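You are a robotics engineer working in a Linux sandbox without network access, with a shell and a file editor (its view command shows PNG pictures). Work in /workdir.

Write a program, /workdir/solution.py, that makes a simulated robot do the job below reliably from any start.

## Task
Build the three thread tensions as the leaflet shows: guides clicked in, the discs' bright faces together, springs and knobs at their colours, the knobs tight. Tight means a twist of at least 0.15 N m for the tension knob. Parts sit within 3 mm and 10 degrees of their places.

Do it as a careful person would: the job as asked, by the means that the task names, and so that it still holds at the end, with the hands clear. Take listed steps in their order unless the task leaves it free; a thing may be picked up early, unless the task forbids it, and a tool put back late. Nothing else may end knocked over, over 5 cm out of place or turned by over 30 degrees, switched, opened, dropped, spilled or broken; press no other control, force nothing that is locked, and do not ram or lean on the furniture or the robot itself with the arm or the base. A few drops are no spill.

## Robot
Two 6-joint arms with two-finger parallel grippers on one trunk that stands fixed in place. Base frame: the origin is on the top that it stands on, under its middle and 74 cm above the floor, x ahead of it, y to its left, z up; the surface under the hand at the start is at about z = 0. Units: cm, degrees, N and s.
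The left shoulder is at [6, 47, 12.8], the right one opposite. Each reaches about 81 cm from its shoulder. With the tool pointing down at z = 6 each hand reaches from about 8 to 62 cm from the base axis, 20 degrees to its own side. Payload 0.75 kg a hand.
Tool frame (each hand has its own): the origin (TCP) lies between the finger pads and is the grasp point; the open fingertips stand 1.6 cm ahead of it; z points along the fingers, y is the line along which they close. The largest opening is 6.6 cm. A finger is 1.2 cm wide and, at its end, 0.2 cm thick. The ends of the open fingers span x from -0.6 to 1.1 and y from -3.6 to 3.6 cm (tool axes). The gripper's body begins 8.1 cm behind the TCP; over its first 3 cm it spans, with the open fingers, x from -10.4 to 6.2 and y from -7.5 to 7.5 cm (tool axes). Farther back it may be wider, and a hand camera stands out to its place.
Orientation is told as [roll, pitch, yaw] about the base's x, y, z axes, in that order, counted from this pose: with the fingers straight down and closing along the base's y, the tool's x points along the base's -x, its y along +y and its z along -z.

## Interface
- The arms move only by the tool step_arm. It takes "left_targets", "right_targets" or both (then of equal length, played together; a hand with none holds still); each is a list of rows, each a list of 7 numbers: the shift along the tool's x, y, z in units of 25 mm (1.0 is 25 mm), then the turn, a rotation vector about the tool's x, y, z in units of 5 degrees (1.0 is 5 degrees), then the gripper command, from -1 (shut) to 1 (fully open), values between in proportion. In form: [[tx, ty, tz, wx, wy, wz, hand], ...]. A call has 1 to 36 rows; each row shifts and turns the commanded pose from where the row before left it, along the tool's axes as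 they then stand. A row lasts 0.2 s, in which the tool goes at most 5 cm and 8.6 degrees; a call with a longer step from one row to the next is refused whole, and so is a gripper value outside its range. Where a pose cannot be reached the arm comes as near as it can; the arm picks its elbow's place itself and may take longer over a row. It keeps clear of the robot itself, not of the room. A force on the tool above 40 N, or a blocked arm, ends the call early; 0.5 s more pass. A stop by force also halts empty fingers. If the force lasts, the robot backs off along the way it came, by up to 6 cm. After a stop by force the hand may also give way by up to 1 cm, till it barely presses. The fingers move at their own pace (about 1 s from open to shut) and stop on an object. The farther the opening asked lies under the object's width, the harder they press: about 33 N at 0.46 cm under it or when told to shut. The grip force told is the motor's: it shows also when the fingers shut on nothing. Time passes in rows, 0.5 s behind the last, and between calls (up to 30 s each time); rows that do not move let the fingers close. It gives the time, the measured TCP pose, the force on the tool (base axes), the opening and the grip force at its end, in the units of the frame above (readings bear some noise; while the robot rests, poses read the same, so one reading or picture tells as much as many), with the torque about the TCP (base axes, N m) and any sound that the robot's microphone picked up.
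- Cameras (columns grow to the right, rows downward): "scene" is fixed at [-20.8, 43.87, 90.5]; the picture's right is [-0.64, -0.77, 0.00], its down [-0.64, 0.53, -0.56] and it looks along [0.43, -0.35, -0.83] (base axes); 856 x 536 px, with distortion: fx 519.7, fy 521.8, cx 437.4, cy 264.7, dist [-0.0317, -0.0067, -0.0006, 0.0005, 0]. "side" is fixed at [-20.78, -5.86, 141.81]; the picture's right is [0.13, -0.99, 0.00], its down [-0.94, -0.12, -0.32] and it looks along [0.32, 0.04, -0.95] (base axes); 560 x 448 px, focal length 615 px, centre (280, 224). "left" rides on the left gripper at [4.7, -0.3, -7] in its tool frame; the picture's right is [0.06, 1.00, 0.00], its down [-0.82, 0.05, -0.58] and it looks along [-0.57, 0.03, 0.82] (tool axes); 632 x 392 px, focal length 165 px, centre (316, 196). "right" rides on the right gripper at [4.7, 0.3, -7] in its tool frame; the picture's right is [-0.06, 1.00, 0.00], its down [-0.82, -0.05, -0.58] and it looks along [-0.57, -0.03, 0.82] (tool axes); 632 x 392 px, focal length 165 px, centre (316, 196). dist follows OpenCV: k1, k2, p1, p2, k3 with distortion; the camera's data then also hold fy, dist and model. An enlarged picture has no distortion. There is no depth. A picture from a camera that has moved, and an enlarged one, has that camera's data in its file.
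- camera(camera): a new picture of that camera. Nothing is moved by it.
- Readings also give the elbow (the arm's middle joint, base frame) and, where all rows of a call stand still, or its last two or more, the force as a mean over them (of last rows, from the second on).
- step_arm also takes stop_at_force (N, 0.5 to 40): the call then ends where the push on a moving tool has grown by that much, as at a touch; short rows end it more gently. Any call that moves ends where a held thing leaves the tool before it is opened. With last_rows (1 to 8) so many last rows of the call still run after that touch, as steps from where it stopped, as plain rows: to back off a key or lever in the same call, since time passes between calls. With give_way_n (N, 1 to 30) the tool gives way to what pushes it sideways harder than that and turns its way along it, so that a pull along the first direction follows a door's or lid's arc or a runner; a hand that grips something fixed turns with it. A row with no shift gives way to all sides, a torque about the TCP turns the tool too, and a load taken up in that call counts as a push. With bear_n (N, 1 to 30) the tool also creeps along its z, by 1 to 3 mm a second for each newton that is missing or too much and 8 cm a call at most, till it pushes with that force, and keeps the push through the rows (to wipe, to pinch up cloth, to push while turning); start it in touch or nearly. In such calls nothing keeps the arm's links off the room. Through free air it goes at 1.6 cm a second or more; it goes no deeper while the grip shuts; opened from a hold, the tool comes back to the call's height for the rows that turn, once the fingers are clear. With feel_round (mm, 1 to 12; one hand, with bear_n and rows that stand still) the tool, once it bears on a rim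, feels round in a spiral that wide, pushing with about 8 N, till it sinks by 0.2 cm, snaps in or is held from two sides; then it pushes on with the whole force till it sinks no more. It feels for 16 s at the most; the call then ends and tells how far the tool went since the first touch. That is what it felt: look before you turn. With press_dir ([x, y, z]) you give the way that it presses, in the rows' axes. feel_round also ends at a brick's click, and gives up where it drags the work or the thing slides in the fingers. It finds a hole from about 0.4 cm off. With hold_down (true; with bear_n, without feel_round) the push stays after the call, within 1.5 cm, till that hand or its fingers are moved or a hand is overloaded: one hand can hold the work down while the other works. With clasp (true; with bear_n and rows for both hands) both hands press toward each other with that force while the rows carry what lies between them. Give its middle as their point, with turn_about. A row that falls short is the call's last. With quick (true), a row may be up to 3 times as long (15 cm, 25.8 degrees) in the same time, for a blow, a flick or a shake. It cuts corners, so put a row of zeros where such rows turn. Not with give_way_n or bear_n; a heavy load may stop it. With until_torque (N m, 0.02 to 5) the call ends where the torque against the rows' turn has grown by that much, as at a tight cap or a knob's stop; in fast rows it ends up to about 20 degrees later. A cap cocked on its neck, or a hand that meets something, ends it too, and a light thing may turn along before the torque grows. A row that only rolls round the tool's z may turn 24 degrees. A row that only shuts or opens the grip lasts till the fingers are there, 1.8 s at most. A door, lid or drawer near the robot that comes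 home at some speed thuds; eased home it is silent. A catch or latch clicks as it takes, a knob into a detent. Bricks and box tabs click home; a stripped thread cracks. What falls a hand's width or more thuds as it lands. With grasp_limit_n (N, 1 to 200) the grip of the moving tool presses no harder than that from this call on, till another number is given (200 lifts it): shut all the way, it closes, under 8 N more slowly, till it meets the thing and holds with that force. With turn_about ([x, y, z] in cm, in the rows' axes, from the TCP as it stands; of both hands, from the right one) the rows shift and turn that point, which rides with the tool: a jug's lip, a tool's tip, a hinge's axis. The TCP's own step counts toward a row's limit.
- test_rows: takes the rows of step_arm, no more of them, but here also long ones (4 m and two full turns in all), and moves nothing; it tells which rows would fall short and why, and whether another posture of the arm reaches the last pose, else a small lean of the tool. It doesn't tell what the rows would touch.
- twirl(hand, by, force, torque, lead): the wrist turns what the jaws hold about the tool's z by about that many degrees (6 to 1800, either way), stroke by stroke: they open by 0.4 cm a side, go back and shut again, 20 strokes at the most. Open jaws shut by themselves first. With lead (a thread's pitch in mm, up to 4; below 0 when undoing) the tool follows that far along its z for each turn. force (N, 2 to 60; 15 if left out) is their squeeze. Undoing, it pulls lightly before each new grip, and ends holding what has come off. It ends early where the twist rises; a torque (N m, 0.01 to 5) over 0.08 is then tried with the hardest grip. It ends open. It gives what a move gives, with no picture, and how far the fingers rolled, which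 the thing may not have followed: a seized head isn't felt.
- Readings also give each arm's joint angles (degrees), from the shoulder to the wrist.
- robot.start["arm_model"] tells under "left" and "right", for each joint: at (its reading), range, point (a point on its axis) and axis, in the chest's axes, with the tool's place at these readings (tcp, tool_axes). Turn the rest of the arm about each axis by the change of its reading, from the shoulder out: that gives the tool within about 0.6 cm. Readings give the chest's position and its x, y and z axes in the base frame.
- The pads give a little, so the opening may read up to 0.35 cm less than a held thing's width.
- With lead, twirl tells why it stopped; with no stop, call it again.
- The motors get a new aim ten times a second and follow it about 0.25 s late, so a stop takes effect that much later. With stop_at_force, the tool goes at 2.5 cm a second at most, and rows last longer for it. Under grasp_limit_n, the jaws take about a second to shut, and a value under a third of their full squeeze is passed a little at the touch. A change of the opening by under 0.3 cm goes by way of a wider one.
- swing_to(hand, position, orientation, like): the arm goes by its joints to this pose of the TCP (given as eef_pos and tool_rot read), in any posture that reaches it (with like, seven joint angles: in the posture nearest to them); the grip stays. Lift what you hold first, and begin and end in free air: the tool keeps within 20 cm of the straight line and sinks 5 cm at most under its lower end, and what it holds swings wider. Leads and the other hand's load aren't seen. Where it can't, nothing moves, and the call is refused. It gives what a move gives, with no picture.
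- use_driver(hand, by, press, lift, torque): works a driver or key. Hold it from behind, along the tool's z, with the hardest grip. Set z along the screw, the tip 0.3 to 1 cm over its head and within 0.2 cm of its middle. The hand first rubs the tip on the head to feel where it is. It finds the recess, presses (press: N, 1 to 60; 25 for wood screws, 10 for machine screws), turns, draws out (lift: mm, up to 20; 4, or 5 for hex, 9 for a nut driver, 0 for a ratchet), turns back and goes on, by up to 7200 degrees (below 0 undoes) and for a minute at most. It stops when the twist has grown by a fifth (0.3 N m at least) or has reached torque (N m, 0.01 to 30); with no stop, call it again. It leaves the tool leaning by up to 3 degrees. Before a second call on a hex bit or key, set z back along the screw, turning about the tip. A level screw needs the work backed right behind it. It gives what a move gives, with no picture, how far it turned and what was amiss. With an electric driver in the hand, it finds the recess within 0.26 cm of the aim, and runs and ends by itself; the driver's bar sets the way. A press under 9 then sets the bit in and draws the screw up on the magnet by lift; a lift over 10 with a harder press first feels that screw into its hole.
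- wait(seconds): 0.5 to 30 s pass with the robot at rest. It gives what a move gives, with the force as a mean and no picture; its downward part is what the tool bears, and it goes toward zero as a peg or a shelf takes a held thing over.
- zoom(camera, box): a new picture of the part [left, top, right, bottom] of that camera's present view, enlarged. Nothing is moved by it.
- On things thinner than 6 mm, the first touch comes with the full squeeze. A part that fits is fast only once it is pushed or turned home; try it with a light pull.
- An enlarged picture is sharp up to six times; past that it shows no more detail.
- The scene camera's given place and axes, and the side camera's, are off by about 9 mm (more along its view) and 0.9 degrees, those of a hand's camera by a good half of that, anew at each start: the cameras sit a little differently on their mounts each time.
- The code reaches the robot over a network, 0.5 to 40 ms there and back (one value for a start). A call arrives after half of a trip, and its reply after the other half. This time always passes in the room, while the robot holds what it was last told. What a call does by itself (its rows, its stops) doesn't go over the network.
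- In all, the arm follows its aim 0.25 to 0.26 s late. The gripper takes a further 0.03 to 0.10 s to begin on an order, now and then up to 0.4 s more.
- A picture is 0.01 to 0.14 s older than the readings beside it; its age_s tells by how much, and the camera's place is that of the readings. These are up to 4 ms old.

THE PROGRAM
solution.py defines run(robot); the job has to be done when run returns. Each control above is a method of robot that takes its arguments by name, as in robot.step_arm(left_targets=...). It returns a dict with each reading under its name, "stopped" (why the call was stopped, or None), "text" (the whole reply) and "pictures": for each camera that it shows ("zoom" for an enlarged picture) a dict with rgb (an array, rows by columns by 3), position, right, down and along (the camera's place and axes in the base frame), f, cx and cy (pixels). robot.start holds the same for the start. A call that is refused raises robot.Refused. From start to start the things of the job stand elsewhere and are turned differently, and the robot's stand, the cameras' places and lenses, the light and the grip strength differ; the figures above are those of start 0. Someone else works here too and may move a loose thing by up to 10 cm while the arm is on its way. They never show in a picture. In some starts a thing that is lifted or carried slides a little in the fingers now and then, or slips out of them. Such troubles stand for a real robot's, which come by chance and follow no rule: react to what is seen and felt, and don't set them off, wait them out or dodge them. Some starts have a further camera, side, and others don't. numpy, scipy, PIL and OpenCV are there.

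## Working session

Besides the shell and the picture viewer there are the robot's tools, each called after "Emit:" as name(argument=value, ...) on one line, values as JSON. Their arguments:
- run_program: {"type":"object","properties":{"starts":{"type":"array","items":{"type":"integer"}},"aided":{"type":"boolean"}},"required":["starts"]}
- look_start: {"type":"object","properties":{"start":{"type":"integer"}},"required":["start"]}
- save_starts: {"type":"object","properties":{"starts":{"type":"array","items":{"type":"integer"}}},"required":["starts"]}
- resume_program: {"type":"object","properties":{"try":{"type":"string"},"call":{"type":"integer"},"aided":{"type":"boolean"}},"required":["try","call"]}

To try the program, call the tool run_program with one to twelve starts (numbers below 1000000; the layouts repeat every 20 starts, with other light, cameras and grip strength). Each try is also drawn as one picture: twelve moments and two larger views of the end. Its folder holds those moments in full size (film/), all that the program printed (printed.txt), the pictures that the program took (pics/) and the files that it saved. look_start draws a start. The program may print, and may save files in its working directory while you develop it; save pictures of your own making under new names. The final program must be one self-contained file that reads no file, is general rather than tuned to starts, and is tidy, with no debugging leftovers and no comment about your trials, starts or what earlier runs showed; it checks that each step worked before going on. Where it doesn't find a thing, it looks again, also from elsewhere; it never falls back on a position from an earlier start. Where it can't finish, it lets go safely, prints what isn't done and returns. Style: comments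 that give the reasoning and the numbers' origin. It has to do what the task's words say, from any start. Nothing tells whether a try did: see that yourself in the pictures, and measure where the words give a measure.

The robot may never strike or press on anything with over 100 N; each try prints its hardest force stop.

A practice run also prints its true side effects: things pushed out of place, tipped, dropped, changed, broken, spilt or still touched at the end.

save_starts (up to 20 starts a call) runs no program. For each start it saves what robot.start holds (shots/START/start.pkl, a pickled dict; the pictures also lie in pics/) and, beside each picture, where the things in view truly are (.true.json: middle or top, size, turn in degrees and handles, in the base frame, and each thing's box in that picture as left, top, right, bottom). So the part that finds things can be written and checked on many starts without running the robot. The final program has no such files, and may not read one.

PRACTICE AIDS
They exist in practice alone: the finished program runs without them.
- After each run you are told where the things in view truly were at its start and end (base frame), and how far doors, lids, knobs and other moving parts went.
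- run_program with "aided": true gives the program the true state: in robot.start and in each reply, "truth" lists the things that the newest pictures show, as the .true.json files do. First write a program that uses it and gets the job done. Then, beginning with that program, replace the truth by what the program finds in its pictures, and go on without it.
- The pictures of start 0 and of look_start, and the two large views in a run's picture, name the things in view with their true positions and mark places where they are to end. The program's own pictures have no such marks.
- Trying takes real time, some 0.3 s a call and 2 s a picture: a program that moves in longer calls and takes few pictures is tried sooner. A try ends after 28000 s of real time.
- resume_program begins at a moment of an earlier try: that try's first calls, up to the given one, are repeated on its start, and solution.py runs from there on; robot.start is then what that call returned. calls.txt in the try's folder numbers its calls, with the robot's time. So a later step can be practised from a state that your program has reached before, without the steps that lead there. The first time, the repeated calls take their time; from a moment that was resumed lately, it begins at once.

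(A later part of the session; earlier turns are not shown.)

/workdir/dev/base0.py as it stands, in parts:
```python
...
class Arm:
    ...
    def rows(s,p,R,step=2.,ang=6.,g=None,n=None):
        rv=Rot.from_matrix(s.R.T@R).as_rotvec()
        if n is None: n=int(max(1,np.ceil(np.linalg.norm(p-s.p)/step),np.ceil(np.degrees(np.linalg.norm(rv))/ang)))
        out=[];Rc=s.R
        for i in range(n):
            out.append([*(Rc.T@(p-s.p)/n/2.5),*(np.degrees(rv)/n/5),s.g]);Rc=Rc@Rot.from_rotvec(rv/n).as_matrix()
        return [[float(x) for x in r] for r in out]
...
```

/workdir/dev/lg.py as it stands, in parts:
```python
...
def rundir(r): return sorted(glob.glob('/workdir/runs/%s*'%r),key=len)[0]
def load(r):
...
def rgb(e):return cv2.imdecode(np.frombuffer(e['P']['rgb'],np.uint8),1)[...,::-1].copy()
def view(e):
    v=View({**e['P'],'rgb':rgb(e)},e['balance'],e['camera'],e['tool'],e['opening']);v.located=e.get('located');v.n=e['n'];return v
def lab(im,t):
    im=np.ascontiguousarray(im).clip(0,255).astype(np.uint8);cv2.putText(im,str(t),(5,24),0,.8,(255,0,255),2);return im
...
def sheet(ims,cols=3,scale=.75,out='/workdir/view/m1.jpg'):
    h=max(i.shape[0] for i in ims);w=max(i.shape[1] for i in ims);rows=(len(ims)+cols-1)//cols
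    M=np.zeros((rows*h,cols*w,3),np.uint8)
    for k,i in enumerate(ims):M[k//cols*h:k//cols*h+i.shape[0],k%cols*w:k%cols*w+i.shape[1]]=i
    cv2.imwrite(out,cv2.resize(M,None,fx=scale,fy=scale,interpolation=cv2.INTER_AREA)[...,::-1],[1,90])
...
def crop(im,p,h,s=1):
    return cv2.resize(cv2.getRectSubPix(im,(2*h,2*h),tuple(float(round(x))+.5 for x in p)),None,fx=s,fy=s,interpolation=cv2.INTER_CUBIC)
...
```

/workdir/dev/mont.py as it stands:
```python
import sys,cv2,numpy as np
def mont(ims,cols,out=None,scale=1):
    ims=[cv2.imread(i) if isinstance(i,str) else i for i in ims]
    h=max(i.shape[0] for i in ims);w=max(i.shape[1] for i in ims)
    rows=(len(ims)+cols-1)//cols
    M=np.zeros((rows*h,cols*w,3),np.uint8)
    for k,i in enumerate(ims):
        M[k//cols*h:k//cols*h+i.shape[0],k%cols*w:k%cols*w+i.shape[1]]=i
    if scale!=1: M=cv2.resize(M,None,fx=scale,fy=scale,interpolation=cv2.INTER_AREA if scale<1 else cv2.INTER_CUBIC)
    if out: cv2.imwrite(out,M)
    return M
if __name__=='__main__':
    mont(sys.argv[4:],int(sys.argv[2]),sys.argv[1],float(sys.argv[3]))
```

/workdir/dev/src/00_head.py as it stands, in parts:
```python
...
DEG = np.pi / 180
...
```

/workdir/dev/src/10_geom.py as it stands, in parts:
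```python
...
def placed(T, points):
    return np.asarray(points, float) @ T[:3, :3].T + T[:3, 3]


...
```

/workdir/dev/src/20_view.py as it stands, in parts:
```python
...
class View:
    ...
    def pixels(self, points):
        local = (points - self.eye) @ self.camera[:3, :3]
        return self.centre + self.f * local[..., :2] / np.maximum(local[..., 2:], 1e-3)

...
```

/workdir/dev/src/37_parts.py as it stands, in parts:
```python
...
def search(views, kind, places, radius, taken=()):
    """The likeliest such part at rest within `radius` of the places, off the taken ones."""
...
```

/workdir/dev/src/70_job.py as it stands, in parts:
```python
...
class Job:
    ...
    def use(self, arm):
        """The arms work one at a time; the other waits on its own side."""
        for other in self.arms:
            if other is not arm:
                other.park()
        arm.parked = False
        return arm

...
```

```bash
cd /workdir; for s in 1 18; do echo == $s; grep -h "Trying\|Giving\|Not done\|Error\|real time" runs/011_start$s/log.txt | cut -c1-150 | head -12; done; echo; grep '^\[' runs/011_start7/log.txt | cut -c1-170 | head -75
```

```text
== 1
[210 417s] Trying again: the dark disc does not lie as it did.
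[218 428s] Trying again: the dark disc is not where it was seen.
[226 465s] Trying again: the dark disc does not lie as it did.
[272 531s] Trying again: the dark disc does not lie as it did.
[280 542s] Trying again: the dark disc is not where it was seen.
[285 551s] Trying again: the dark disc does not lie as it did.
[293 561s] Trying again: the dark disc is not where it was seen.
[323 613s] Trying again: the dark disc does not lie as it did.
[331 622s] Trying again: the dark disc is not where it was seen.
[336 631s] Trying again: the dark disc does not lie as it did.
[344 643s] Trying again: the dark disc is not where it was seen.
[349 649s] Trying again: the dark disc does not lie as it did.
== 18
[240 476s] Trying again: the dark disc does not lie as it did.
[248 487s] Trying again: the dark disc is not where it was seen.
[256 530s] Trying again: the dark disc does not lie as it did.
[291 586s] Trying again: the dark disc does not lie as it did.
[299 597s] Trying again: the dark disc is not where it was seen.
[304 606s] Trying again: the dark disc does not lie as it did.
[312 616s] Trying again: the dark disc is not where it was seen.
[317 625s] Trying again: the dark disc does not lie as it did.
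[325 635s] Trying again: the dark disc is not where it was seen.
[356 687s] Trying again: the dark disc does not lie as it did.
[364 697s] Trying again: the dark disc is not where it was seen.
[369 705s] Trying again: the dark disc does not lie as it did.

[39 112s] [('green knob', [-0.3, -15.3, 2.4], 0.92), ('red knob', [1.1, -26.0, 2.4], 0.91), ('bright guide', [-10.2, -24.9, 1.4], 0.58), ('bright guide', [-10.8, -34.1, 1
[45 125s] plan bright guide [ -9.48 -17.9    1.46] [0. 0. 1.] 0.5559798367779285 right [ 0.33  0.06 -0.94] None
[48 132s] hover bright guide [ 0.15  0.   -0.    0.13 -0.14  0.22] 0.6982251112826566
[51 136s] at grip [ 0.04  0.09  0.01  0.13 -0.21 -0.22]
[52 137s] gripped 0.5 0.5 [ 0.02  0.09 -0.    0.12 -0.11 -0.22]
[57 150s] hold [ 0.54 -0.    1.74] [-0.   -0.   -0.   -0.06 -0.01 -0.24] 0.615315162380614
[57 150s] slid [ -0.32  -0.     0.02   0.51 -23.63  -0.12] 0.6544987492497493
[66 161s] enter -0.03167976085982094 [-0.04 -0.06 -0.03 -0.14  0.13  0.15]
[67 162s] enter -0.24590684684631192 [ 0.04 -0.   -0.25  0.14 -0.06 -0.16]
[68 164s] pressed -0.041697642630697196 t: 164.4
[73 170s] built? bright guide [-0.01  0.04  0.02 -0.02  0.01 -0.04] 0.6728670204552184
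[80 185s] plan bright guide [-10.31 -24.91   1.46] [0.01 0.01 1.  ] 0.5600966385157347 right [-0.16  0.08 -0.98] None
[83 189s] hover bright guide [-0.03  0.04 -0.    0.04  0.28 -1.14] 0.5850932333639085
[86 193s] at grip [ 0.02 -0.   -0.09 -0.11 -0.2   0.07]
[87 194s] gripped 0.47 0.5 [-0.06  0.05 -0.07 -0.02  0.11 -0.02]
[91 203s] hold [0.45 0.   1.71] [ 0.01 -0.01  0.   -0.02  0.22 -0.04] 0.6274987021326767
[91 203s] slid [ -0.33  -0.01   0.19   0.67 -14.17  -0.44] 0.7306313262558686
[95 214s] hold [ 0.12 -0.01  1.9 ] [-0.    0.    0.    0.12 -0.18 -0.24] 0.7109348230784386
[95 214s] slid [-0.03 -0.01  0.23 -0.05  1.09  0.04] 0.6379986552735636
[98 218s] enter -0.20884182475929425 [-0.04  0.02 -0.21  0.08  0.06  0.05]
[99 235s] pressed 0.4121489772907463 t: 235.1
[100 252s] pressed 0.396022331375498 t: 251.8
[105 261s] built? bright guide [ 0.03 -0.08  0.01  0.03 -0.03  0.24] 0.180465470537232
[112 276s] plan bright guide [-10.76 -34.09   1.47] [-0.01  0.01  1.  ] 0.452099835091211 right [-0.05 -0.17 -0.98] None
[115 284s] hover bright guide [ 0.05  0.05 -0.01  0.25 -0.04 -2.78] 0.6541791844373517
[119 289s] at grip [-0.03  0.09  0.05 -0.06  0.08  0.18]
[120 290s] gripped 0.47 0.5 [0.02 0.13 0.05 0.03 0.03 0.28]
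[124 300s] hold [ 0.28 -0.    1.86] [-0.   -0.02 -0.    0.13  0.56  0.06] 0.6018242549339955
[124 300s] slid [-0.33 -0.01  0.49  0.28  0.92  0.13] 0.6814379444633438
[132 309s] enter -0.23229675123884874 [ 0.07  0.04 -0.23  0.22 -0.13  0.06]
[133 312s] pressed 0.006679024552055601 t: 311.9
[138 319s] built? bright guide [-0.01  0.04  0.02 -0.02  0.   -0.14] 0.6861585183390861
[138 319s] plan bright disc [-3.64 15.99  2.25] [-0.  0.  1.] 0.877600851685237 left [ 0. -0. -1.] None
[143 337s] hover bright disc [-0.05  0.02  0.01 -0.1   0.01  0.08] 0.970838345581299
[147 342s] at grip [-0.07  0.1  -0.02  0.18 -0.12  0.2 ]
[148 343s] gripped 2.51 2.6 [-0.08  0.09 -0.02  0.05 -0.04  0.1 ]
[152 349s] hold [0.17 0.   1.13] [-0.09  0.01 -0.01  0.   -0.02  0.02] 0.7869804498363833
[152 349s] slid [-0.08  0.01 -0.07 -0.31  2.28 -0.  ] 0.8099356543947698
[157 356s] enter -0.452055121611286 [-0.   -0.01 -0.45  0.02 -0.01 -0.05]
[158 358s] lowered 0.14861346011873788 [ 0.01 -0.01  0.15 -0.05 -0.06 -0.01]
[162 364s] built? bright disc [ 0.   -0.    0.01 -0.16 -0.05 -0.04] 0.7714351333760374
[162 364s] plan bright disc [-3.64 21.79  2.25] [ 0. -0.  1.] 0.8790783687442933 left [-0.  0. -1.] None
[165 368s] hover bright disc [-0.05  0.    0.01 -0.01 -0.    0.35] 0.9615010196697551
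[169 374s] at grip [-0.05 -0.05 -0.   -0.17 -0.1  -0.04]
[170 375s] gripped 2.49 2.6 [-0.02 -0.05 -0.   -0.17 -0.09 -0.14]
[174 382s] hold [0.29 0.   1.15] [-0.05  0.    0.01  0.03  0.08 -0.03] 0.7666562504248927
[174 382s] slid [-0.08  0.    0.05 -0.09  0.11 -0.03] 0.7730877616468151
[182 392s] enter -0.590273827804519 [ 0.02  0.05 -0.59  0.09 -0.15 -0.  ]
[183 394s] lowered 0.3170995268272909 [ 0.04  0.03  0.32  0.08 -0.13 -0.05]
[187 400s] built? bright disc [ 0.02  0.01  0.01 -0.08  0.1  -0.03] 0.7266492140576551
[187 400s] plan bright disc [-3.64 27.62  2.25] [0. 0. 1.] 0.8760631904573404 left [-0. -0. -1.] None
[190 406s] hover bright disc [-0.04 -0.01  0.01 -0.02 -0.03 -0.01] 0.9339369958121738
[192 409s] at grip [-0.09  0.05 -0.06  0.25  0.22 -0.22]
[193 410s] gripped 2.5 2.6 [-0.01 -0.06 -0.06  0.01  0.01 -0.22]
[197 420s] hold [0.31 0.   1.09] [-0.08  0.   -0.    0.03  0.05 -0.01] 0.792607392157351
[197 420s] slid [-0.08  0.   -0.02 -0.01  1.15 -0.02] 0.8175619540193455
[201 425s] enter -0.46027351981234155 [ 0.02  0.02 -0.46 -0.31  0.01 -0.15]
[202 428s] lowered 0.49806798120047 [ 0.05  0.01  0.5  -0.5  -0.11 -0.11]
[206 434s] built? bright disc [ 0.02 -0.02  0.01 -0.11  0.12 -0.04] 0.7286282513285971
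[206 434s] plan dark disc [ 3.65 15.75  1.45] [0. 0. 1.] 0.8434971899709618 left [-0. -0. -1.] None
[209 440s] hover dark disc [-0.12 -0.07 -0.   -0.01 -0.   -0.81] 0.10089075494158577
[209 440s] Trying again: the dark disc does not lie as it did.
[217 451s] plan dark disc [ 2.82 16.01  2.29] [0. 0. 1.] 0.9318168475694244 left [-0. -0. -1.] None
[220 455s] hover dark disc [ 0.    0.02 -0.01 -0.27  0.12  2.56] 0.9502687586184768
[224 461s] at grip [-0.   -0.09 -0.03 -0.3   0.03 -0.08]
[225 462s] gripped 2.47 2.6 [-0.   -0.04 -0.03 -0.11  0.14 -0.08]
[229 467s] hold [0.24 0.   1.12] [-0.01  0.01 -0.01  0.04 -0.18  0.02] 0.890842688576906
[229 467s] slid [-0.01  0.01 -0.06  0.09  2.66  0.03] 0.905347175550965
[234 474s] enter -0.38638379267554956 [-0.   -0.03 -0.39 -0.08  0.03  0.14]
[235 476s] lowered 0.34533182562579334 [ 0.04  0.02  0.35  0.04 -0.01  0.08]
[239 482s] built? dark disc [ 0.08  0.01 -0.   -0.06  0.42 -0.02] 0.8146979603848531
[239 482s] plan dark disc [ 3.68 21.75  1.45] [ 0. -0.  1.] 0.9191802694765087 left [-0.  0. -1.] None
[242 488s] hover dark disc [ 0.02  0.11 -0.    0.03  0.02  1.06] 0.08347868096685081
[242 488s] Trying again: the dark disc does not lie as it did.
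[250 499s] plan dark disc [ 2.82 21.83  2.28] [0. 0. 1.] 0.9323827855508227 left [-0. -0. -1.] None
```

```bash
cd /workdir; for s in 7 10 1 18; do tail -1 runs/011_start$s/log.txt; done; grep '^\[' runs/011_start7/log.txt | cut -c1-150 | awk '/plan yellow knob/{f=1} f' | head -36; grep -h "Trying" runs/011_start{7,10}/log.txt | grep -v "dark disc" | cut -c1-100
```

```text
[1175 3768s] real time 4566 cpu 947
[1179 3424s] real time 4107 cpu 748
[374 693s] real time 936 cpu 105
[407 767s] real time 982 cpu 113
[495 889s] plan yellow knob [  3.72 -35.1    1.1 ] [-0.  0.  1.] 0.8877324485222574 right [ 0. -0. -1.] 0
[498 907s] hover yellow knob [ 0.02 -0.06 -0.01  0.06 -0.1  -1.02] 0.8961643056533773
[503 914s] at grip [-0.02  0.02 -0.    0.14 -0.11 -0.24]
[504 915s] gripped 2.91 2.96 [-0.01 -0.02 -0.    0.07 -0.18 -0.24]
[509 929s] hold [0.29 0.   1.15] [-0.02 -0.    0.01 -0.04  0.07 -0.09] 0.8186468013003575
[509 929s] slid [-0.04 -0.01  0.03 -0.03 -0.13 -0.13] 0.8202808393538475
[511 932s] set down [ 0.06  0.15  0.07  0.28 -0.26  0.13]
[515 940s] plan yellow knob [ 9.04 -5.82  2.4 ] [-0. -0.  1.] 0.9069763937296195 left [ 0.  0. -1.] None
[521 990s] hover yellow knob [-0.01  0.02 -0.   -0.29 -0.01 -1.41] 0.8825616186344695
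[529 1000s] at grip [-0.05  0.05  0.25 -0.21  0.11  0.27]
[530 1001s] gripped 2.9 2.96 [-0.05  0.05  0.25 -0.21  0.12  0.17]
[534 1009s] hold [0.28 0.   1.4 ] [-0.06 -0.    0.02 -0.07  0.41 -0.01] 0.7855024461088901
[534 1009s] slid [-0.08  0.    0.04 -0.16  0.59 -0.01] 0.7962185236434353
[539 1016s] enter -0.21975965574931422 [ 0.07 -0.15 -0.22 -0.34 -0.24  0.17]
[540 1017s] enter -0.3593123995868197 [ 0.06 -0.09 -0.36 -0.34 -0.23 -0.13]
[541 1020s] stroke 0 -48.82716127325607 0.5549968298376502 0.16841148002944695 None 2.93
[552 1031s] stroke 1 -48.84966094908168 0.4899786554761594 0.008779710212858642 None 2.9
[557 1036s] stroke 2 -48.95187027163059 0.6763237106369857 0.02737023329354343 None 2.88
[562 1042s] stroke 3 -48.84877108414441 0.6777633233429903 0.03679416717911052 None 2.89
[567 1046s] stroke 4 -48.85586962388304 0.6464329585919035 0.0068358712486624095 None 2.89
[572 1052s] stroke 5 -48.75310607681903 0.5093069520915776 0.0975813078262488 None 2.9
[577 1057s] stroke 6 -48.73849688855184 0.6495980452264938 0.03666774979648173 None 2.88
[582 1062s] stroke 7 -48.75317214623879 0.5875234848147581 0.02582991553635524 None 2.87
[587 1067s] stroke 8 -48.75317214623879 0.6083238290639592 0.10188746898071546 None 2.87
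[592 1072s] stroke 9 -48.75317214623879 0.6090538572328033 0.09445259932428902 None 2.88
[597 1077s] stroke 10 -48.43729883421277 0.5979166331460171 0.05822632495327129 None 2.9
[602 1082s] stroke 11 -48.54009025292484 0.598193051018244 0.03652630022671089 None 2.88
[607 1087s] stroke 12 -48.63619392822469 0.616100233424282 0.032573755398428605 None 2.92
[613 1093s] stroke 13 -48.62153412100378 0.5649726554757564 0.017362510012746007 None 2.9
[618 1098s] stroke 14 -48.62153412100378 0.5578056713891737 0.05505308382796869 None 2.9
[623 1103s] stroke 15 -48.72468748838621 0.5768345263449906 0.04898060490575755 None 2.92
[628 1108s] stroke 16 -48.724901483955044 0.5761494906596276 0.04206984207732166 None 2.88
[634 1114s] stroke 17 -48.82714379779277 0.5968700555384583 0.06431697833852401 None 2.9
[639 1120s] stroke 18 -48.82714379779277 0.5980364619263145 0.015469695148779845 None 2.89
[644 1124s] stroke 19 -48.82732636956526 0.5680470394612005 0.025076066748958573 None 2.92
[649 1130s] stroke 20 -48.82732636956526 0.5987805680257257 0.046962629586263 None 2.93
[670 1152s] Trying again: the yellow knob does not get tight.
[741 1538s] Trying again: no yellow knob is to be seen.
[811 1917s] Trying again: no yellow knob is to be seen.
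[883 2312s] Trying again: no yellow knob is to be seen.
[954 2667s] Trying again: no yellow knob is to be seen.
[1027 3023s] Trying again: no yellow knob is to be seen.
[1101 3411s] Trying again: no yellow knob is to be seen.
[1172 3763s] Trying again: no yellow knob is to be seen.
[305 598s] Trying again: the dark seat does not lie as it did.
[316 616s] Trying again: the dark seat does not lie as it did.
[321 625s] Trying again: the dark seat does not lie as it did.
[332 644s] Trying again: the dark seat does not lie as it did.
[366 699s] Trying again: the dark seat does not lie as it did.
[403 760s] Trying again: the dark seat does not lie as it did.
[700 1208s] Trying again: the yellow knob does not get tight.
[768 1519s] Trying again: no yellow knob is to be seen.
[836 1830s] Trying again: no yellow knob is to be seen.
[905 2145s] Trying again: no yellow knob is to be seen.
[975 2461s] Trying again: no yellow knob is to be seen.
[1042 2768s] Trying again: no yellow knob is to be seen.
[1108 3081s] Trying again: no yellow knob is to be seen.
[1176 3418s] Trying again: no yellow knob is to be seen.
```

```bash
cd /workdir; grep -h "^\[.*roll\|down" runs/009_start7/log.txt | tail -n +13 | head -22 | cut -c1-170
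```

```text
[154 161s] down [0.19 0.2  9.92] [-0.03 -0.01 -0.15 -0.06  0.05 -0.06] F [1.7, 5.8, -1.1] M [0.08, -0.07, -0.04] open 1.36 14.3 None
[155 162s] down [0.23 0.31 9.92] [ 0.01  0.09  0.25  0.23  0.04 -0.07] F [1.1, 5.1, 1.9] M [-0.07, 0.05, -0.05] open 1.36 14.5 None
[156 164s] down [0.19 0.13 9.09] [-0.03 -0.09 -0.08 -0.12  0.12 -0.05] F [-1.1, -3.3, -2.8] M [0.05, -0.08, -0.02] open 1.36 14.7 None
[158 165s] down [0.18 0.07 8.06] [-0.04 -0.14  0.15 -0.12  0.08 -0.09] F [-2.2, -7.4, -2.3] M [0.1, -0.08, -0.06] open 1.36 14.6 None
[184 191s] down [ 0.   -0.03 10.41] [ 0.01 -0.02  0.02 -0.05  0.03 -0.06] F [-0.8, -3.3, 0.3] M [0.03, 0.04, -0.05] open 2.92 23.1 None
[185 192s] down [ 0.03 -0.    9.96] [ 0.03  0.   -0.43 -0.01 -0.06 -0.02] F [-1.0, -7.9, -0.3] M [0.13, 0.02, -0.06] open 2.92 22.8 None
[186 193s] down [ 0.02 -0.01  9.96] [ 0.03 -0.01 -0.43  0.26 -0.14 -0.04] F [0.6, -2.2, 6.6] M [0.01, 0.06, 0.0] open 2.92 22.7 None
[188 200s] roll 270 q5 137.4 [ 0.03 -0.04  9.74] [0.9, -1.9, 4.3] [0.07, -0.01, 0.11] 2.93 9.7 None None
[192 204s] roll -270 q5 -131.9 [ 0.02 -0.06  9.63] [1.7, 5.0, 1.5] [-0.05, 0.06, -0.07] 4.65 0.0 None None
[197 212s] roll 270 q5 136.9 [ 0.03 -0.08  9.36] [0.5, -0.4, 0.4] [0.07, -0.05, 0.12] 2.9 9.6 None None
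[201 216s] roll -270 q5 -132.3 [ 0.04 -0.08  9.34] [-1.0, -4.9, -0.1] [-0.03, 0.07, -0.11] 4.62 0.1 None None
[204 221s] roll 270 q5 136.9 [-0.    0.    9.07] [2.0, 7.1, 1.2] [-0.11, 0.06, 0.07] 2.92 8.6 None None
[208 226s] roll -270 q5 -132.5 [-0.03 -0.03  8.9 ] [0.3, 3.8, 0.3] [0.1, 0.02, -0.07] 4.66 0.0 None None
[212 233s] roll 270 q5 137.1 [-0.    0.04  8.75] [1.8, 9.1, 1.8] [-0.21, 0.13, 0.09] 2.9 8.1 None None
[216 237s] roll -270 q5 -132.3 [-0.05 -0.05  8.52] [1.4, 6.0, -1.0] [0.09, 0.05, -0.04] 4.62 0.0 None None
[220 244s] roll 270 q5 137.3 [ 0.04 -0.04  8.6 ] [1.7, 6.8, 2.3] [-0.07, -0.04, 0.09] 2.96 8.9 None None
[224 249s] roll -270 q5 -132.0 [ 0.03 -0.05  8.63] [-1.8, -3.1, -0.9] [0.06, 0.01, -0.07] 4.64 0.1 None None
[229 257s] roll 270 q5 137.0 [ 0.02 -0.03  8.58] [0.9, 3.4, 0.3] [-0.11, -0.08, 0.09] 2.89 9.8 None None
[233 261s] roll -270 q5 -132.4 [ 0.01 -0.12  8.64] [-2.0, -6.8, -2.3] [0.04, -0.09, -0.07] 4.63 0.0 None None
[237 269s] roll 270 q5 136.8 [-0.01  0.03  8.56] [3.2, 7.3, 0.4] [-0.1, 0.02, 0.07] 2.95 8.4 None None
[241 273s] roll -270 q5 -132.4 [ 0.01 -0.1   8.43] [1.2, 4.1, 0.7] [-0.03, 0.0, -0.05] 4.62 0.0 None None
[246 281s] roll 270 q5 137.0 [-0.02  0.06  8.26] [-0.5, -2.7, 0.5] [-0.08, 0.06, 0.04] 2.9 9.2 None None
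```

```bash
cd /workdir/dev; python3 - <<'E'
from lg import *
L=load('011_start7')
for n in range(532,560):
    e=L[n];r=e['r'];k=e['k'];rows=np.array(k.get('left_targets',[[0]*7]))
    if 'left_joint angles' in r:print(n,e['name'],len(rows),rows[:,:6].sum(0)*[2.5,2.5,2.5,5,5,5],r['left_joint angles'],r['stopped'],r['left_opening'])
print(L[541]['r']['text'][-300:]);print(L[99]['r']['text'][-420:]);print(L[100]['r']['text'][-320:])
E
```

```text
532 step_arm 25 [ -4.92 -14.57  -5.79   0.94  -3.74  63.47] [68.5, 5.2, 0.0, 105.0, 0.7, 68.3, -125.3] None 2.9
535 step_arm 4 [ 0.18 -0.08  0.88  0.06 -0.33  0.07] [68.4, 6.1, 0.0, 105.4, 1.1, 67.3, -126.2] None 2.9
536 step_arm 3 [ 0.17 -0.09 -0.19 -0.24  0.34 -0.46] [68.1, 6.1, 0.0, 105.4, 0.9, 67.1, -125.9] None 2.9
537 step_arm 3 [-0.19  0.1   0.03 -0.02 -0.18  0.32] [68.1, 6.1, 0.0, 105.6, 1.1, 66.9, -126.0] None 2.9
538 step_arm 3 [ 0.02  0.03 -0.09 -0.02  0.12  0.01] [68.1, 6.1, 0.0, 105.6, 1.1, 67.1, -126.0] None 2.9
539 step_arm 5 [-0.01 -0.08  1.03  0.25 -0.17 -0.04] [68.2, 6.5, 0.0, 106.1, 1.0, 65.7, -125.7] None 2.92
540 step_arm 4 [ 0.01 -0.01 -0.03 -0.05 -0.02  0.05] [68.2, 6.5, 0.0, 106.4, 0.9, 65.4, -126.0] None 2.93
541 step_arm 35 [  0.32  -0.93   0.19   2.87   1.21 260.13] [68.3, 6.5, 0.0, 106.5, 0.5, 65.4, -174.8] None 2.93
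542 step_arm 1 [0. 0. 0. 0. 0. 0.] [68.3, 6.5, 0.0, 106.6, 0.3, 65.3, -175.3] None 4.72
543 step_arm 20 [  0.18  -0.32   0.02   1.23   0.26 149.62] [68.4, 6.5, 0.0, 106.6, 0.1, 65.1, -175.3] None 4.72
544 step_arm 1 [0. 0. 0. 0. 0. 0.] [68.4, 6.5, 0.0, 106.6, 0.1, 65.1, -175.3] None 4.72
545 step_arm 3 [ 0.01 -0.01 -0.05 -0.    0.08  0.08] [68.5, 6.5, 0.0, 106.8, 0.0, 65.0, -175.3] None 4.72
546 step_arm 3 [-0.02 -0.01  0.07 -0.12 -0.05 -0.07] [68.5, 6.5, 0.0, 106.9, -0.1, 64.7, -175.3] None 4.72
547 step_arm 3 [-0.03 -0.02  0.07 -0.11 -0.1  -0.1 ] [68.5, 6.5, 0.0, 106.9, 0.0, 65.1, -175.3] None 4.72
548 step_arm 3 [ 0.01 -0.02  0.02 -0.11  0.06 -0.09] [68.5, 6.5, 0.0, 106.9, 0.0, 65.1, -175.3] None 4.72
549 step_arm 3 [ 0.01 -0.02 -0.   -0.11  0.09 -0.09] [68.5, 6.5, 0.0, 106.9, 0.1, 64.8, -175.3] None 4.72
550 step_arm 3 [-0.01 -0.03  0.02 -0.07  0.01 -0.07] [68.5, 6.5, 0.0, 107.4, 0.2, 64.3, -175.3] None 4.72
551 step_arm 1 [0. 0. 0. 0. 0. 0.] [68.5, 6.5, 0.0, 107.3, 0.2, 64.6, -175.3] None 2.9
552 step_arm 3 [ 0.15 -0.03 -0.02 -0.07  0.16  0.03] [68.5, 6.6, 0.0, 107.2, 0.2, 64.7, -175.3] None 2.9
553 step_arm 1 [0. 0. 0. 0. 0. 0.] [68.5, 6.6, 0.0, 107.2, 0.1, 64.6, -175.3] None 4.67
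554 step_arm 1 [0. 0. 0. 0. 0. 0.] [68.5, 6.6, 0.0, 107.2, 0.1, 64.6, -175.3] None 4.67
555 step_arm 3 [-0.02  0.   -0.18 -0.01  0.18  0.  ] [68.5, 6.6, 0.0, 106.9, 0.3, 64.7, -175.3] None 4.67
556 step_arm 1 [0. 0. 0. 0. 0. 0.] [68.5, 6.6, 0.0, 106.9, 0.2, 64.6, -175.3] None 2.88
557 step_arm 3 [-0.14 -0.05  0.21 -0.02 -0.28 -0.14] [68.4, 6.6, 0.0, 106.9, 0.3, 64.6, -175.3] None 2.88
558 step_arm 1 [0. 0. 0. 0. 0. 0.] [68.4, 6.6, 0.0, 106.9, 0.4, 64.6, -175.3] None 4.7
559 step_arm 1 [0. 0. 0. 0. 0. 0.] [68.4, 6.6, 0.0, 106.9, 0.4, 64.6, -175.3] None 4.7

right_opening: 6.59
right_grip_force: 0.1
right_joint angles: [3.4, -32.5, 0.0, 113.5, -3.8, 99.4, 2.5]
right_elbow: [-5.37, -47.5, 41.19]
left joints allow a turn about the tool's z of: [0.0, -350.0]
chest position: [0.02, 0.0, 12.79]
chest axes: [[1.0, 0.0, 0.0], [0.0, 1.0, 0.0], [0.0, 0.0, 1.0]]
 -1.11, 9.77]
right_moment: [0.09, 0.05, -0.11]
right_opening: 0.47
right_grip_force: 22.9
right_joint angles: [72.4, 41.5, 0.0, 58.3, -3.5, 74.6, 163.7]
right_elbow: [12.9, -23.7, 31.48]
right joints allow a turn about the tool's z of: [10.0, -340.0]
the right tool went since the first touch: [0.02, 0.07, -0.16]
chest position: [0.02, 0.0, 12.79]
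chest axes: [[1.0, 0.0, 0.0001], [0.0, 1.0, 0.0], [-0.0001, 0.0, 1.0]]
angles: [72.1, 40.5, 0.0, 60.2, -3.0, 72.9, 162.5]
right_elbow: [13.59, -24.07, 31.59]
right joints allow a turn about the tool's z of: [10.0, -330.0]
the right tool went since the first touch: [0.09, -0.16, -0.02]
chest position: [0.02, 0.0, 12.79]
chest axes: [[1.0, 0.0, 0.0001], [0.0, 1.0, 0.0], [-0.0001, 0.0, 1.0]]
```

```bash
cd /workdir/dev; cat >> lg.py <<'E'

import re
def lines(r,pat):
    out=[]
    for l in open(rundir(r)+'/log.txt'):
        m=re.match(r'\[(\d+) (\d+)s\] (.*)',l)
        if m and re.search(pat,m[3]):out.append((int(m[1]),m[3]))
    return out
def nums(s):return np.array([float(x) for x in re.findall(r'-?\d+\.\d*(?:e-?\d+)?',s)])
E
python3 - <<'E'
from lg import *
ims=[]
for r in ('011_start7','011_start1','011_start18','011_start10'):
    L=load(r)
    H=lines(r,'^hold');S=lines(r,'^slid')
    for (n,h),(m,s) in list(zip(H,S))[:4]:
        v=view(L[n]);p=placed(v.tool,nums(h)[:3])
        im=rgb(L[n]);print(r,n,h[:28],nums(h)[-1].round(2),nums(s))
        ims.append(lab(crop(im,v.pixels(p),110,1.6),n))
sheet(ims,4,1)
E
```

```text
011_start7 57 hold [ 0.54 -0.    1.74] [-0 0.62 [ -0.32  -0.     0.02   0.51 -23.63  -0.12   0.65]
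011_start7 91 hold [0.45 0.   1.71] [ 0.01 0.63 [ -0.33  -0.01   0.19   0.67 -14.17  -0.44   0.73]
011_start7 95 hold [ 0.12 -0.01  1.9 ] [-0 0.71 [-0.03 -0.01  0.23 -0.05  1.09  0.04  0.64]
011_start7 124 hold [ 0.28 -0.    1.86] [-0 0.6 [-0.33 -0.01  0.49  0.28  0.92  0.13  0.68]
011_start1 56 hold [0.18 0.   1.81] [ 0.06 0.53 [-0.23  0.    0.38  0.17 -5.81 -0.05  0.62]
011_start1 86 hold [0.17 0.   1.77] [ 0.09 0.66 [-0.05 -0.01  0.4  -0.17 -2.89  0.11  0.64]
011_start1 113 hold [ 0.19 -0.    1.86] [ 0 0.57 [-0.04 -0.02  0.32 -0.34 -2.6   0.09  0.64]
011_start1 133 hold [ 0.28 -0.    1.19] [-0 0.81 [-0.13  0.01 -0.04 -0.13  1.95 -0.01  0.83]
011_start18 56 hold [0.17 0.   1.79] [ 0.04 0.55 [-0.27  0.01  0.38 -0.12 -1.09  0.15  0.68]
011_start18 84 hold [ 0.15 -0.    2.04] [ 0 0.49 [-0.11  0.    0.48 -0.17 -5.83  0.01  0.67]
011_start18 87 hold [0.04 0.   2.53] [ 0.   0.64 [-0.3  -0.    0.33  0.23  6.05 -0.22  0.65]
011_start18 117 hold [0.25 0.   2.08] [-0.04 0.76 [ 0.07 -0.02 -0.07  0.15  6.   -0.11  0.76]
011_start10 60 hold [ 0.2  -0.    1.74] [-0 0.72 [-0.3   0.01  0.22 -0.01 -2.59  0.13  0.75]
011_start10 95 hold [0.32 0.   1.66] [ 0.1  0.8 [ 0.05  0.    0.07 -0.54  1.94  0.23  0.79]
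011_start10 125 hold [0.14 0.   1.71] [-0.02 0.59 [-0.05  0.    0.03 -0.23 -5.87 -0.02  0.67]
011_start10 152 hold [0.42 0.   1.16] [ 0.11 0.83 [ 0.12  0.01 -0.03 -0.15  1.16 -0.01  0.83]
```

View /workdir/view/m1.jpg

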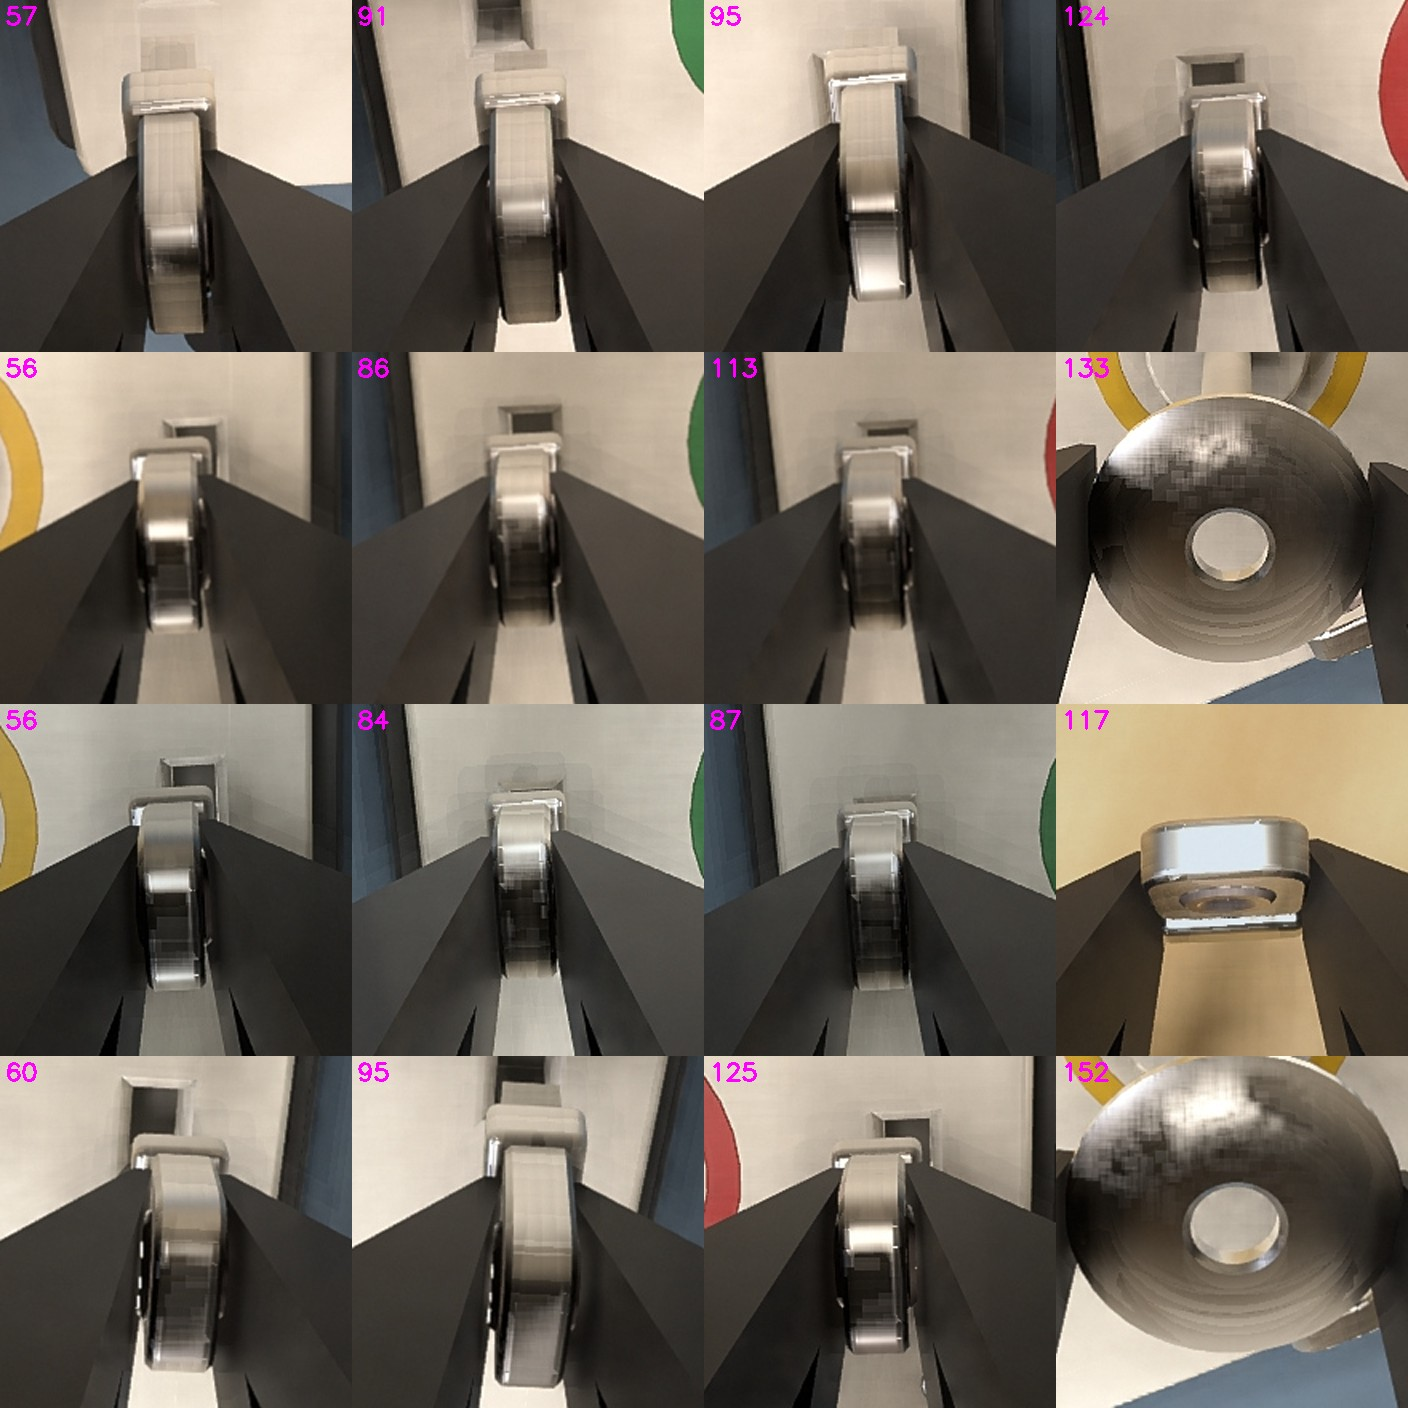

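```bash
cd /workdir/dev; cat > st.py <<'E'
from lg import *
for r in sys.argv[1:]:
    print('==',r);row=''
    for n,l in lines(r,'.'):
        v=nums(l)
        if l.startswith('plan'):
            print(row);w=l.split();row='%4d %s %s %s%2.0f'%(n,w[1][:2],w[2][:4],'L' if 'left' in l else 'R',np.arccos(min(1,-v[-1]))/DEG)
        elif l.startswith('hover'):row+=' hov%.2f'%v[-1]
        elif l.startswith('hold'):row+=' |x%.2f%+.2f z%.2f m%.2f'%(v[0],v[3],v[2],v[-1])
        elif l.startswith('slid'):row+=' s(%+.2f %+.2f %+.0f %.2f)'%(v[0],v[2],v[4],v[-1])
        elif l.startswith('enter'):row+=' e%.2f'%v[0]
        elif l.startswith('lowered'):row+=' low%.2f'%v[0]
        elif l.startswith('pressed'):row+=' pr%.2f'%v[0]
        elif l.startswith('built'):row+=' B%.2f'%v[-1]
        elif l.startswith('Trying'):row+=' !'+l[14:44]
    print(row)
E
python3 st.py 011_start7 011_start10 011_start1 011_start18 | grep -v "does not\|^$\|the dark"
```

```text
== 011_start7
  45 br guid R20 hov0.70 |x0.54-0.00 z1.74 m0.62 s(-0.32 +0.02 -24 0.65) e-0.03 e-0.25 pr-0.04 B0.67
  80 br guid R11 hov0.59 |x0.45+0.01 z1.71 m0.63 s(-0.33 +0.19 -14 0.73) |x0.12-0.00 z1.90 m0.71 s(-0.03 +0.23 +1 0.64) e-0.21 pr0.41 pr0.40 B0.18
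 112 br guid R11 hov0.65 |x0.28-0.00 z1.86 m0.60 s(-0.33 +0.49 +1 0.68) e-0.23 pr0.01 B0.69
 138 br disc L 0 hov0.97 |x0.17-0.09 z1.13 m0.79 s(-0.08 -0.07 +2 0.81) e-0.45 low0.15 B0.77
 162 br disc L 0 hov0.96 |x0.29-0.05 z1.15 m0.77 s(-0.08 +0.05 +0 0.77) e-0.59 low0.32 B0.73
 187 br disc L 0 hov0.93 |x0.31-0.08 z1.09 m0.79 s(-0.08 -0.02 +1 0.82) e-0.46 low0.50 B0.73
 217 da disc L 0 hov0.95 |x0.24-0.01 z1.12 m0.89 s(-0.01 -0.06 +3 0.91) e-0.39 low0.35 B0.81
 250 da disc L 0 hov0.95 |x0.30+0.05 z1.05 m0.89 s(+0.02 +0.03 -4 0.88) e-0.02 e-0.03 e-0.19 |x0.34+0.00 z1.03 m0.90 s(-0.02 +0.06 -4 0.92) e0.00 e0.00 e-0.00 |x0.35-0.02 z1.02 m0.91 s(+0.00 -0.07 +0 0.92) e-0.31 low0.35 B0.83
 295 da disc L 0 hov0.95 |x0.27+0.00 z1.17 m0.92 s(-0.00 -0.01 +0 0.93) e-0.04 e-0.15 e-0.20 |x0.27-0.03 z1.16 m0.92 s(-0.02 -0.06 +1 0.91) e-0.15 e-0.16 e-0.17 |x0.24-0.01 z1.15 m0.91 s(-0.00 +0.00 -0 0.92) e-0.21 e-0.42 low0.19 B0.83
 339 da seat L 0 hov0.89 |x0.20+0.02 z1.16 m0.81 s(+0.04 -0.07 +3 0.81) e-0.14 e-0.15 e-0.46 low0.14 B0.72
 359 da seat L 0 hov0.92 |x0.21+0.01 z1.21 m0.85 s(+0.02 -0.02 +0 0.84) e-0.44 low0.23 B0.70
 380 da seat L 0 hov0.87 |x0.29+0.00 z1.24 m0.79 s(+0.00 -0.02 +0 0.80) e-0.13 e-0.15 e-0.15 |x0.29+0.01 z1.23 m0.80 s(+0.03 -0.07 +4 0.82) e-0.12 e-0.14 e-0.31 low0.31 B0.71
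 416 ye spri R20 hov0.87 |x0.32-0.10 z1.06 m0.74 s(-0.18 +0.13 -2 0.75) e-0.35 low0.23 B0.76
 438 gr spri R11 hov0.87 |x0.30-0.10 z1.10 m0.73 s(-0.12 +0.04 -3 0.79) e-0.32 low0.48 B0.68
 465 re spri R 0 hov0.87 |x0.28-0.07 z1.18 m0.79 s(-0.05 -0.04 -3 0.83) e-0.61 low0.24 B0.65
 495 ye knob R 0 hov0.90 |x0.29-0.02 z1.15 m0.82 s(-0.04 +0.03 -0 0.82)
== 011_start10
  44 br guid L11 hov0.77 |x0.20-0.07 z1.74 m0.72 s(-0.30 +0.22 -3 0.75) e-0.15 pr-0.09 B0.77
  81 br guid L 8 hov0.65 |x0.32+0.10 z1.66 m0.80 s(+0.05 +0.07 +2 0.79) e-0.19 pr-0.03 B0.68
 113 br guid R11 hov0.59 |x0.14-0.02 z1.71 m0.59 s(-0.05 +0.03 -6 0.67) e-0.17 pr-0.04 B0.62
 138 br disc L 0 hov0.95 |x0.42+0.11 z1.16 m0.83 s(+0.12 -0.03 +1 0.83) e-0.17 e-0.43 low0.34 B0.77
 163 br disc L 0 hov0.97 |x0.26+0.07 z1.17 m0.78 s(+0.07 -0.01 +1 0.78) e-0.18 e-0.24 e-0.31 low0.35 B0.72
 187 br disc L 0 hov0.95 |x0.29-0.01 z1.11 m0.77 s(+0.00 -0.02 +1 0.78) e-0.43 low0.29 B0.71
 226 da disc L 0 hov0.95 |x0.38-0.07 z1.16 m0.92 s(-0.09 -0.01 +2 0.93) e-0.44 low0.20 B0.83
 256 da disc L 0 hov0.96 |x0.29-0.05 z1.14 m0.93 s(-0.07 +0.01 +2 0.95) e-0.53 low0.30 B0.83
 284 da disc L 0 hov0.93 |x0.30-0.09 z1.05 m0.89 s(-0.09 -0.02 +2 0.91) e-0.55 low0.24 B0.85
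 340 da seat L 0 hov0.92 |x0.29+0.04 z1.10 m0.81 s(+0.05 -0.02 +2 0.82) e-0.19 e-0.45 low0.28 B0.64
 374 da seat L 0 hov0.94 |x0.21-0.05 z1.21 m0.81 s(-0.05 -0.02 +2 0.82) e-0.42 low0.30 B0.70
 411 da seat L 0 hov0.93 |x0.35-0.01 z1.22 m0.83 s(-0.02 +0.03 +2 0.86) e-0.09 e-0.11 e-0.47 low0.23 B0.72
 436 ye spri L20 hov0.92 |x-0.33-0.03 z1.82 m0.89 s(+0.00 -0.07 +0 0.89) e-0.48 low0.21 B0.75
 461 gr spri R20 hov0.84 |x0.25-0.05 z1.17 m0.73 s(-0.19 +0.17 -23 0.78) e-0.30 low0.02 B0.67
 482 re spri R11 hov0.86 |x0.30-0.10 z1.22 m0.78 s(-0.15 +0.10 -3 0.81) e-0.34 low0.35 B0.66
 503 ye knob R 0 hov0.86 |x0.37-0.07 z1.20 m0.76 s(-0.11 +0.11 -0 0.79)
== 011_start1
  45 br guid R 8 hov0.73 |x0.18+0.06 z1.81 m0.53 s(-0.23 +0.38 -6 0.62) e-0.18 pr0.03 B0.59
  76 br guid R11 hov0.81 |x0.17+0.09 z1.77 m0.66 s(-0.05 +0.40 -3 0.64) e-0.12 pr0.16 B0.65
 103 br guid R11 hov0.81 |x0.19+0.07 z1.86 m0.57 s(-0.04 +0.32 -3 0.64) e-0.18 pr0.00 B0.68
 121 br disc L 0 hov0.95 |x0.28-0.13 z1.19 m0.81 s(-0.13 -0.04 +2 0.83) e-0.31 low0.15 B0.72
 140 br disc L 8 hov0.95 |x0.29-0.08 z1.11 m0.84 s(-0.11 +0.01 +2 0.85) e-0.48 low0.24 B0.76
 160 br disc L20 hov0.92 |x0.34-0.07 z1.13 m0.71 s(-0.14 +0.10 +1 0.84) e-0.14 e-0.22 e-0.20 |x0.20+0.00 z1.23 m0.84 s(-0.01 +0.02 -1 0.84) e-0.22 e-0.27 e-0.33 low0.20 B0.76
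 234 da disc L 0 hov0.86 |x0.36-0.04 z1.16 m0.93 s(-0.06 +0.02 +2 0.94) e-0.03 e-0.06 e-0.11 |x0.32-0.02 z1.17 m0.95 s(-0.03 +0.02 +2 0.95) e-0.16 e-0.29 e-0.36 low0.14 B0.84
 295 da disc L 0 hov0.84 |x0.36-0.07 z1.19 m0.94 s(-0.08 -0.01 +1 0.95) e-0.04 e-0.30 e-0.52 low0.22 B0.78
== 011_start18
  45 br guid R 8 hov0.63 |x0.17+0.04 z1.79 m0.55 s(-0.27 +0.38 -1 0.68) e-0.33 pr-0.44 B0.63
  71 br guid R11 hov0.76 |x0.15+0.04 z2.04 m0.49 s(-0.11 +0.48 -6 0.67) |x0.04+0.00 z2.53 m0.64 s(-0.30 +0.33 +6 0.65) e-0.18 pr-0.22 B0.66
 104 br guid R56 hov0.59 |x0.25-0.04 z2.08 m0.76 s(+0.07 -0.07 +6 0.76)
 130 br guid R11 hov0.74 |x0.16+0.03 z1.77 m0.49 s(-0.28 +0.46 -6 0.64) |x-0.11+0.02 z2.24 m0.69 s(-0.02 +0.07 +1 0.63) e-0.25 pr-0.53 B0.71
 156 br disc L 0 hov0.95 |x0.39-0.00 z1.21 m0.81 s(-0.00 +0.01 +1 0.82) e-0.45 low0.40 B0.72
 180 br disc L 0 hov0.97 |x0.35+0.01 z1.13 m0.80 s(-0.01 +0.01 +0 0.83) e-0.47 low0.18 B0.73
 208 br disc L20 hov0.93 |x0.23-0.02 z1.17 m0.79 s(-0.00 -0.02 +2 0.80) e-0.38 low0.73 B0.73
 264 da disc L 0 hov0.96 |x0.28+0.04 z1.14 m0.91 s(+0.04 +0.03 +1 0.91) e-0.52 low0.26 B0.83
 327 da disc L 0 hov0.87 |x0.27+0.08 z1.14 m0.95 s(+0.10 +0.03 -1 0.95) e-0.40 low0.17 B0.75
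```

```bash
cd /workdir/dev; python3 - <<'E'
from lg import *
import matplotlib;matplotlib.use('Agg')
E
python3 - <<'E'
from lg import *
for r in ('011_start7','011_start1'):
    L=load(r);kind=''
    for n,l in lines(r,'^plan|^enter|^lowered|^hold'):
        v=nums(l)
        if l.startswith('plan'):kind=' '.join(l.split()[1:3]);continue
        if 'guide' in kind or 'knob' in kind:continue
        if l.startswith('hold'):print('\n',n,kind,'dx%+.2f'%v[3],end=' ');continue
        R=L[n]['tool'][:3,:3];e=R.T@(v[1:4]*(1,1,0))
        print('%s%.2f(%+.2f %+.2f)'%(l[0],v[0],e[0],e[1]),end=' ')
    print()
    d=[(e['n'],e['r']['t']-L[e['n']-1]['r'].get('t',np.nan)) for e in L.values() if e['n']>1 and 't' in e['r']]
E
```

```text
 152 bright disc dx-0.09 e-0.45(-0.00 -0.01) l0.15(-0.01 -0.00) 
 174 bright disc dx-0.05 e-0.59(+0.01 +0.05) l0.32(-0.02 +0.05) 
 197 bright disc dx-0.08 e-0.46(-0.01 +0.03) l0.50(-0.04 +0.03) 
 229 dark disc dx-0.01 e-0.39(+0.01 -0.03) l0.35(-0.04 +0.01) 
 260 dark disc dx+0.05 e-0.02(+0.00 -0.05) e-0.03(+0.01 -0.05) e-0.19(+0.02 -0.01) 
 269 dark disc dx+0.00 e0.00(+0.01 -0.24) e0.00(+0.02 -0.24) e-0.00(+0.03 -0.25) 
 277 dark disc dx-0.02 e-0.31(-0.05 +0.05) l0.35(+0.01 -0.02) 
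 307 dark disc dx+0.00 e-0.04(-0.00 -0.15) e-0.15(-0.02 -0.13) e-0.20(-0.01 -0.09) 
 317 dark disc dx-0.03 e-0.15(-0.01 -0.08) e-0.16(-0.02 -0.06) e-0.17(-0.02 -0.05) 
 329 dark disc dx-0.01 e-0.21(-0.12 -0.02) e-0.42(-0.13 -0.01) l0.19(-0.07 +0.06) 
 349 dark seat dx+0.02 e-0.14(-0.02 -0.05) e-0.15(-0.01 -0.04) e-0.46(+0.04 -0.03) l0.14(+0.00 +0.01) 
 369 dark seat dx+0.01 e-0.44(-0.01 +0.11) l0.23(-0.01 +0.01) 
 391 dark seat dx+0.00 e-0.13(+0.02 -0.07) e-0.15(+0.01 -0.04) e-0.15(+0.01 -0.03) 
 404 dark seat dx+0.01 e-0.12(+0.01 -0.05) e-0.14(+0.02 -0.04) e-0.31(+0.04 +0.10) l0.31(+0.03 +0.01) 
 430 yellow spring dx-0.10 e-0.35(-0.02 +0.01) l0.23(+0.10 -0.04) 
 451 green spring dx-0.10 e-0.32(+0.09 +0.03) l0.48(+0.01 -0.00) 
 477 red spring dx-0.07 e-0.61(+0.06 +0.04) l0.24(+0.00 +0.01) 

 133 bright disc dx-0.13 e-0.31(-0.09 -0.04) l0.15(-0.12 -0.02) 
 152 bright disc dx-0.08 e-0.48(-0.03 +0.04) l0.24(-0.08 +0.05) 
 177 bright disc dx-0.07 e-0.14(-0.04 +0.01) e-0.22(-0.06 +0.05) e-0.20(-0.12 +0.06) 
 194 bright disc dx+0.00 e-0.22(-0.09 +0.04) e-0.27(-0.11 +0.04) e-0.33(-0.11 +0.05) l0.20(-0.15 +0.07) 
 246 dark disc dx-0.04 e-0.03(-0.10 -0.13) e-0.06(-0.11 -0.10) e-0.11(-0.08 -0.06) 
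 258 dark disc dx-0.02 e-0.16(-0.09 -0.09) e-0.29(-0.05 -0.01) e-0.36(-0.03 -0.02) l0.14(-0.13 -0.04) 
 305 dark disc dx-0.07 e-0.04(+0.09 +0.02) e-0.30(-0.00 +0.11) e-0.52(-0.05 +0.09) l0.22(-0.06 +0.10) Traceback (most recent call last):
  File "<stdin>", line 2, in <module>
ModuleNotFoundError: No module named 'matplotlib'
```

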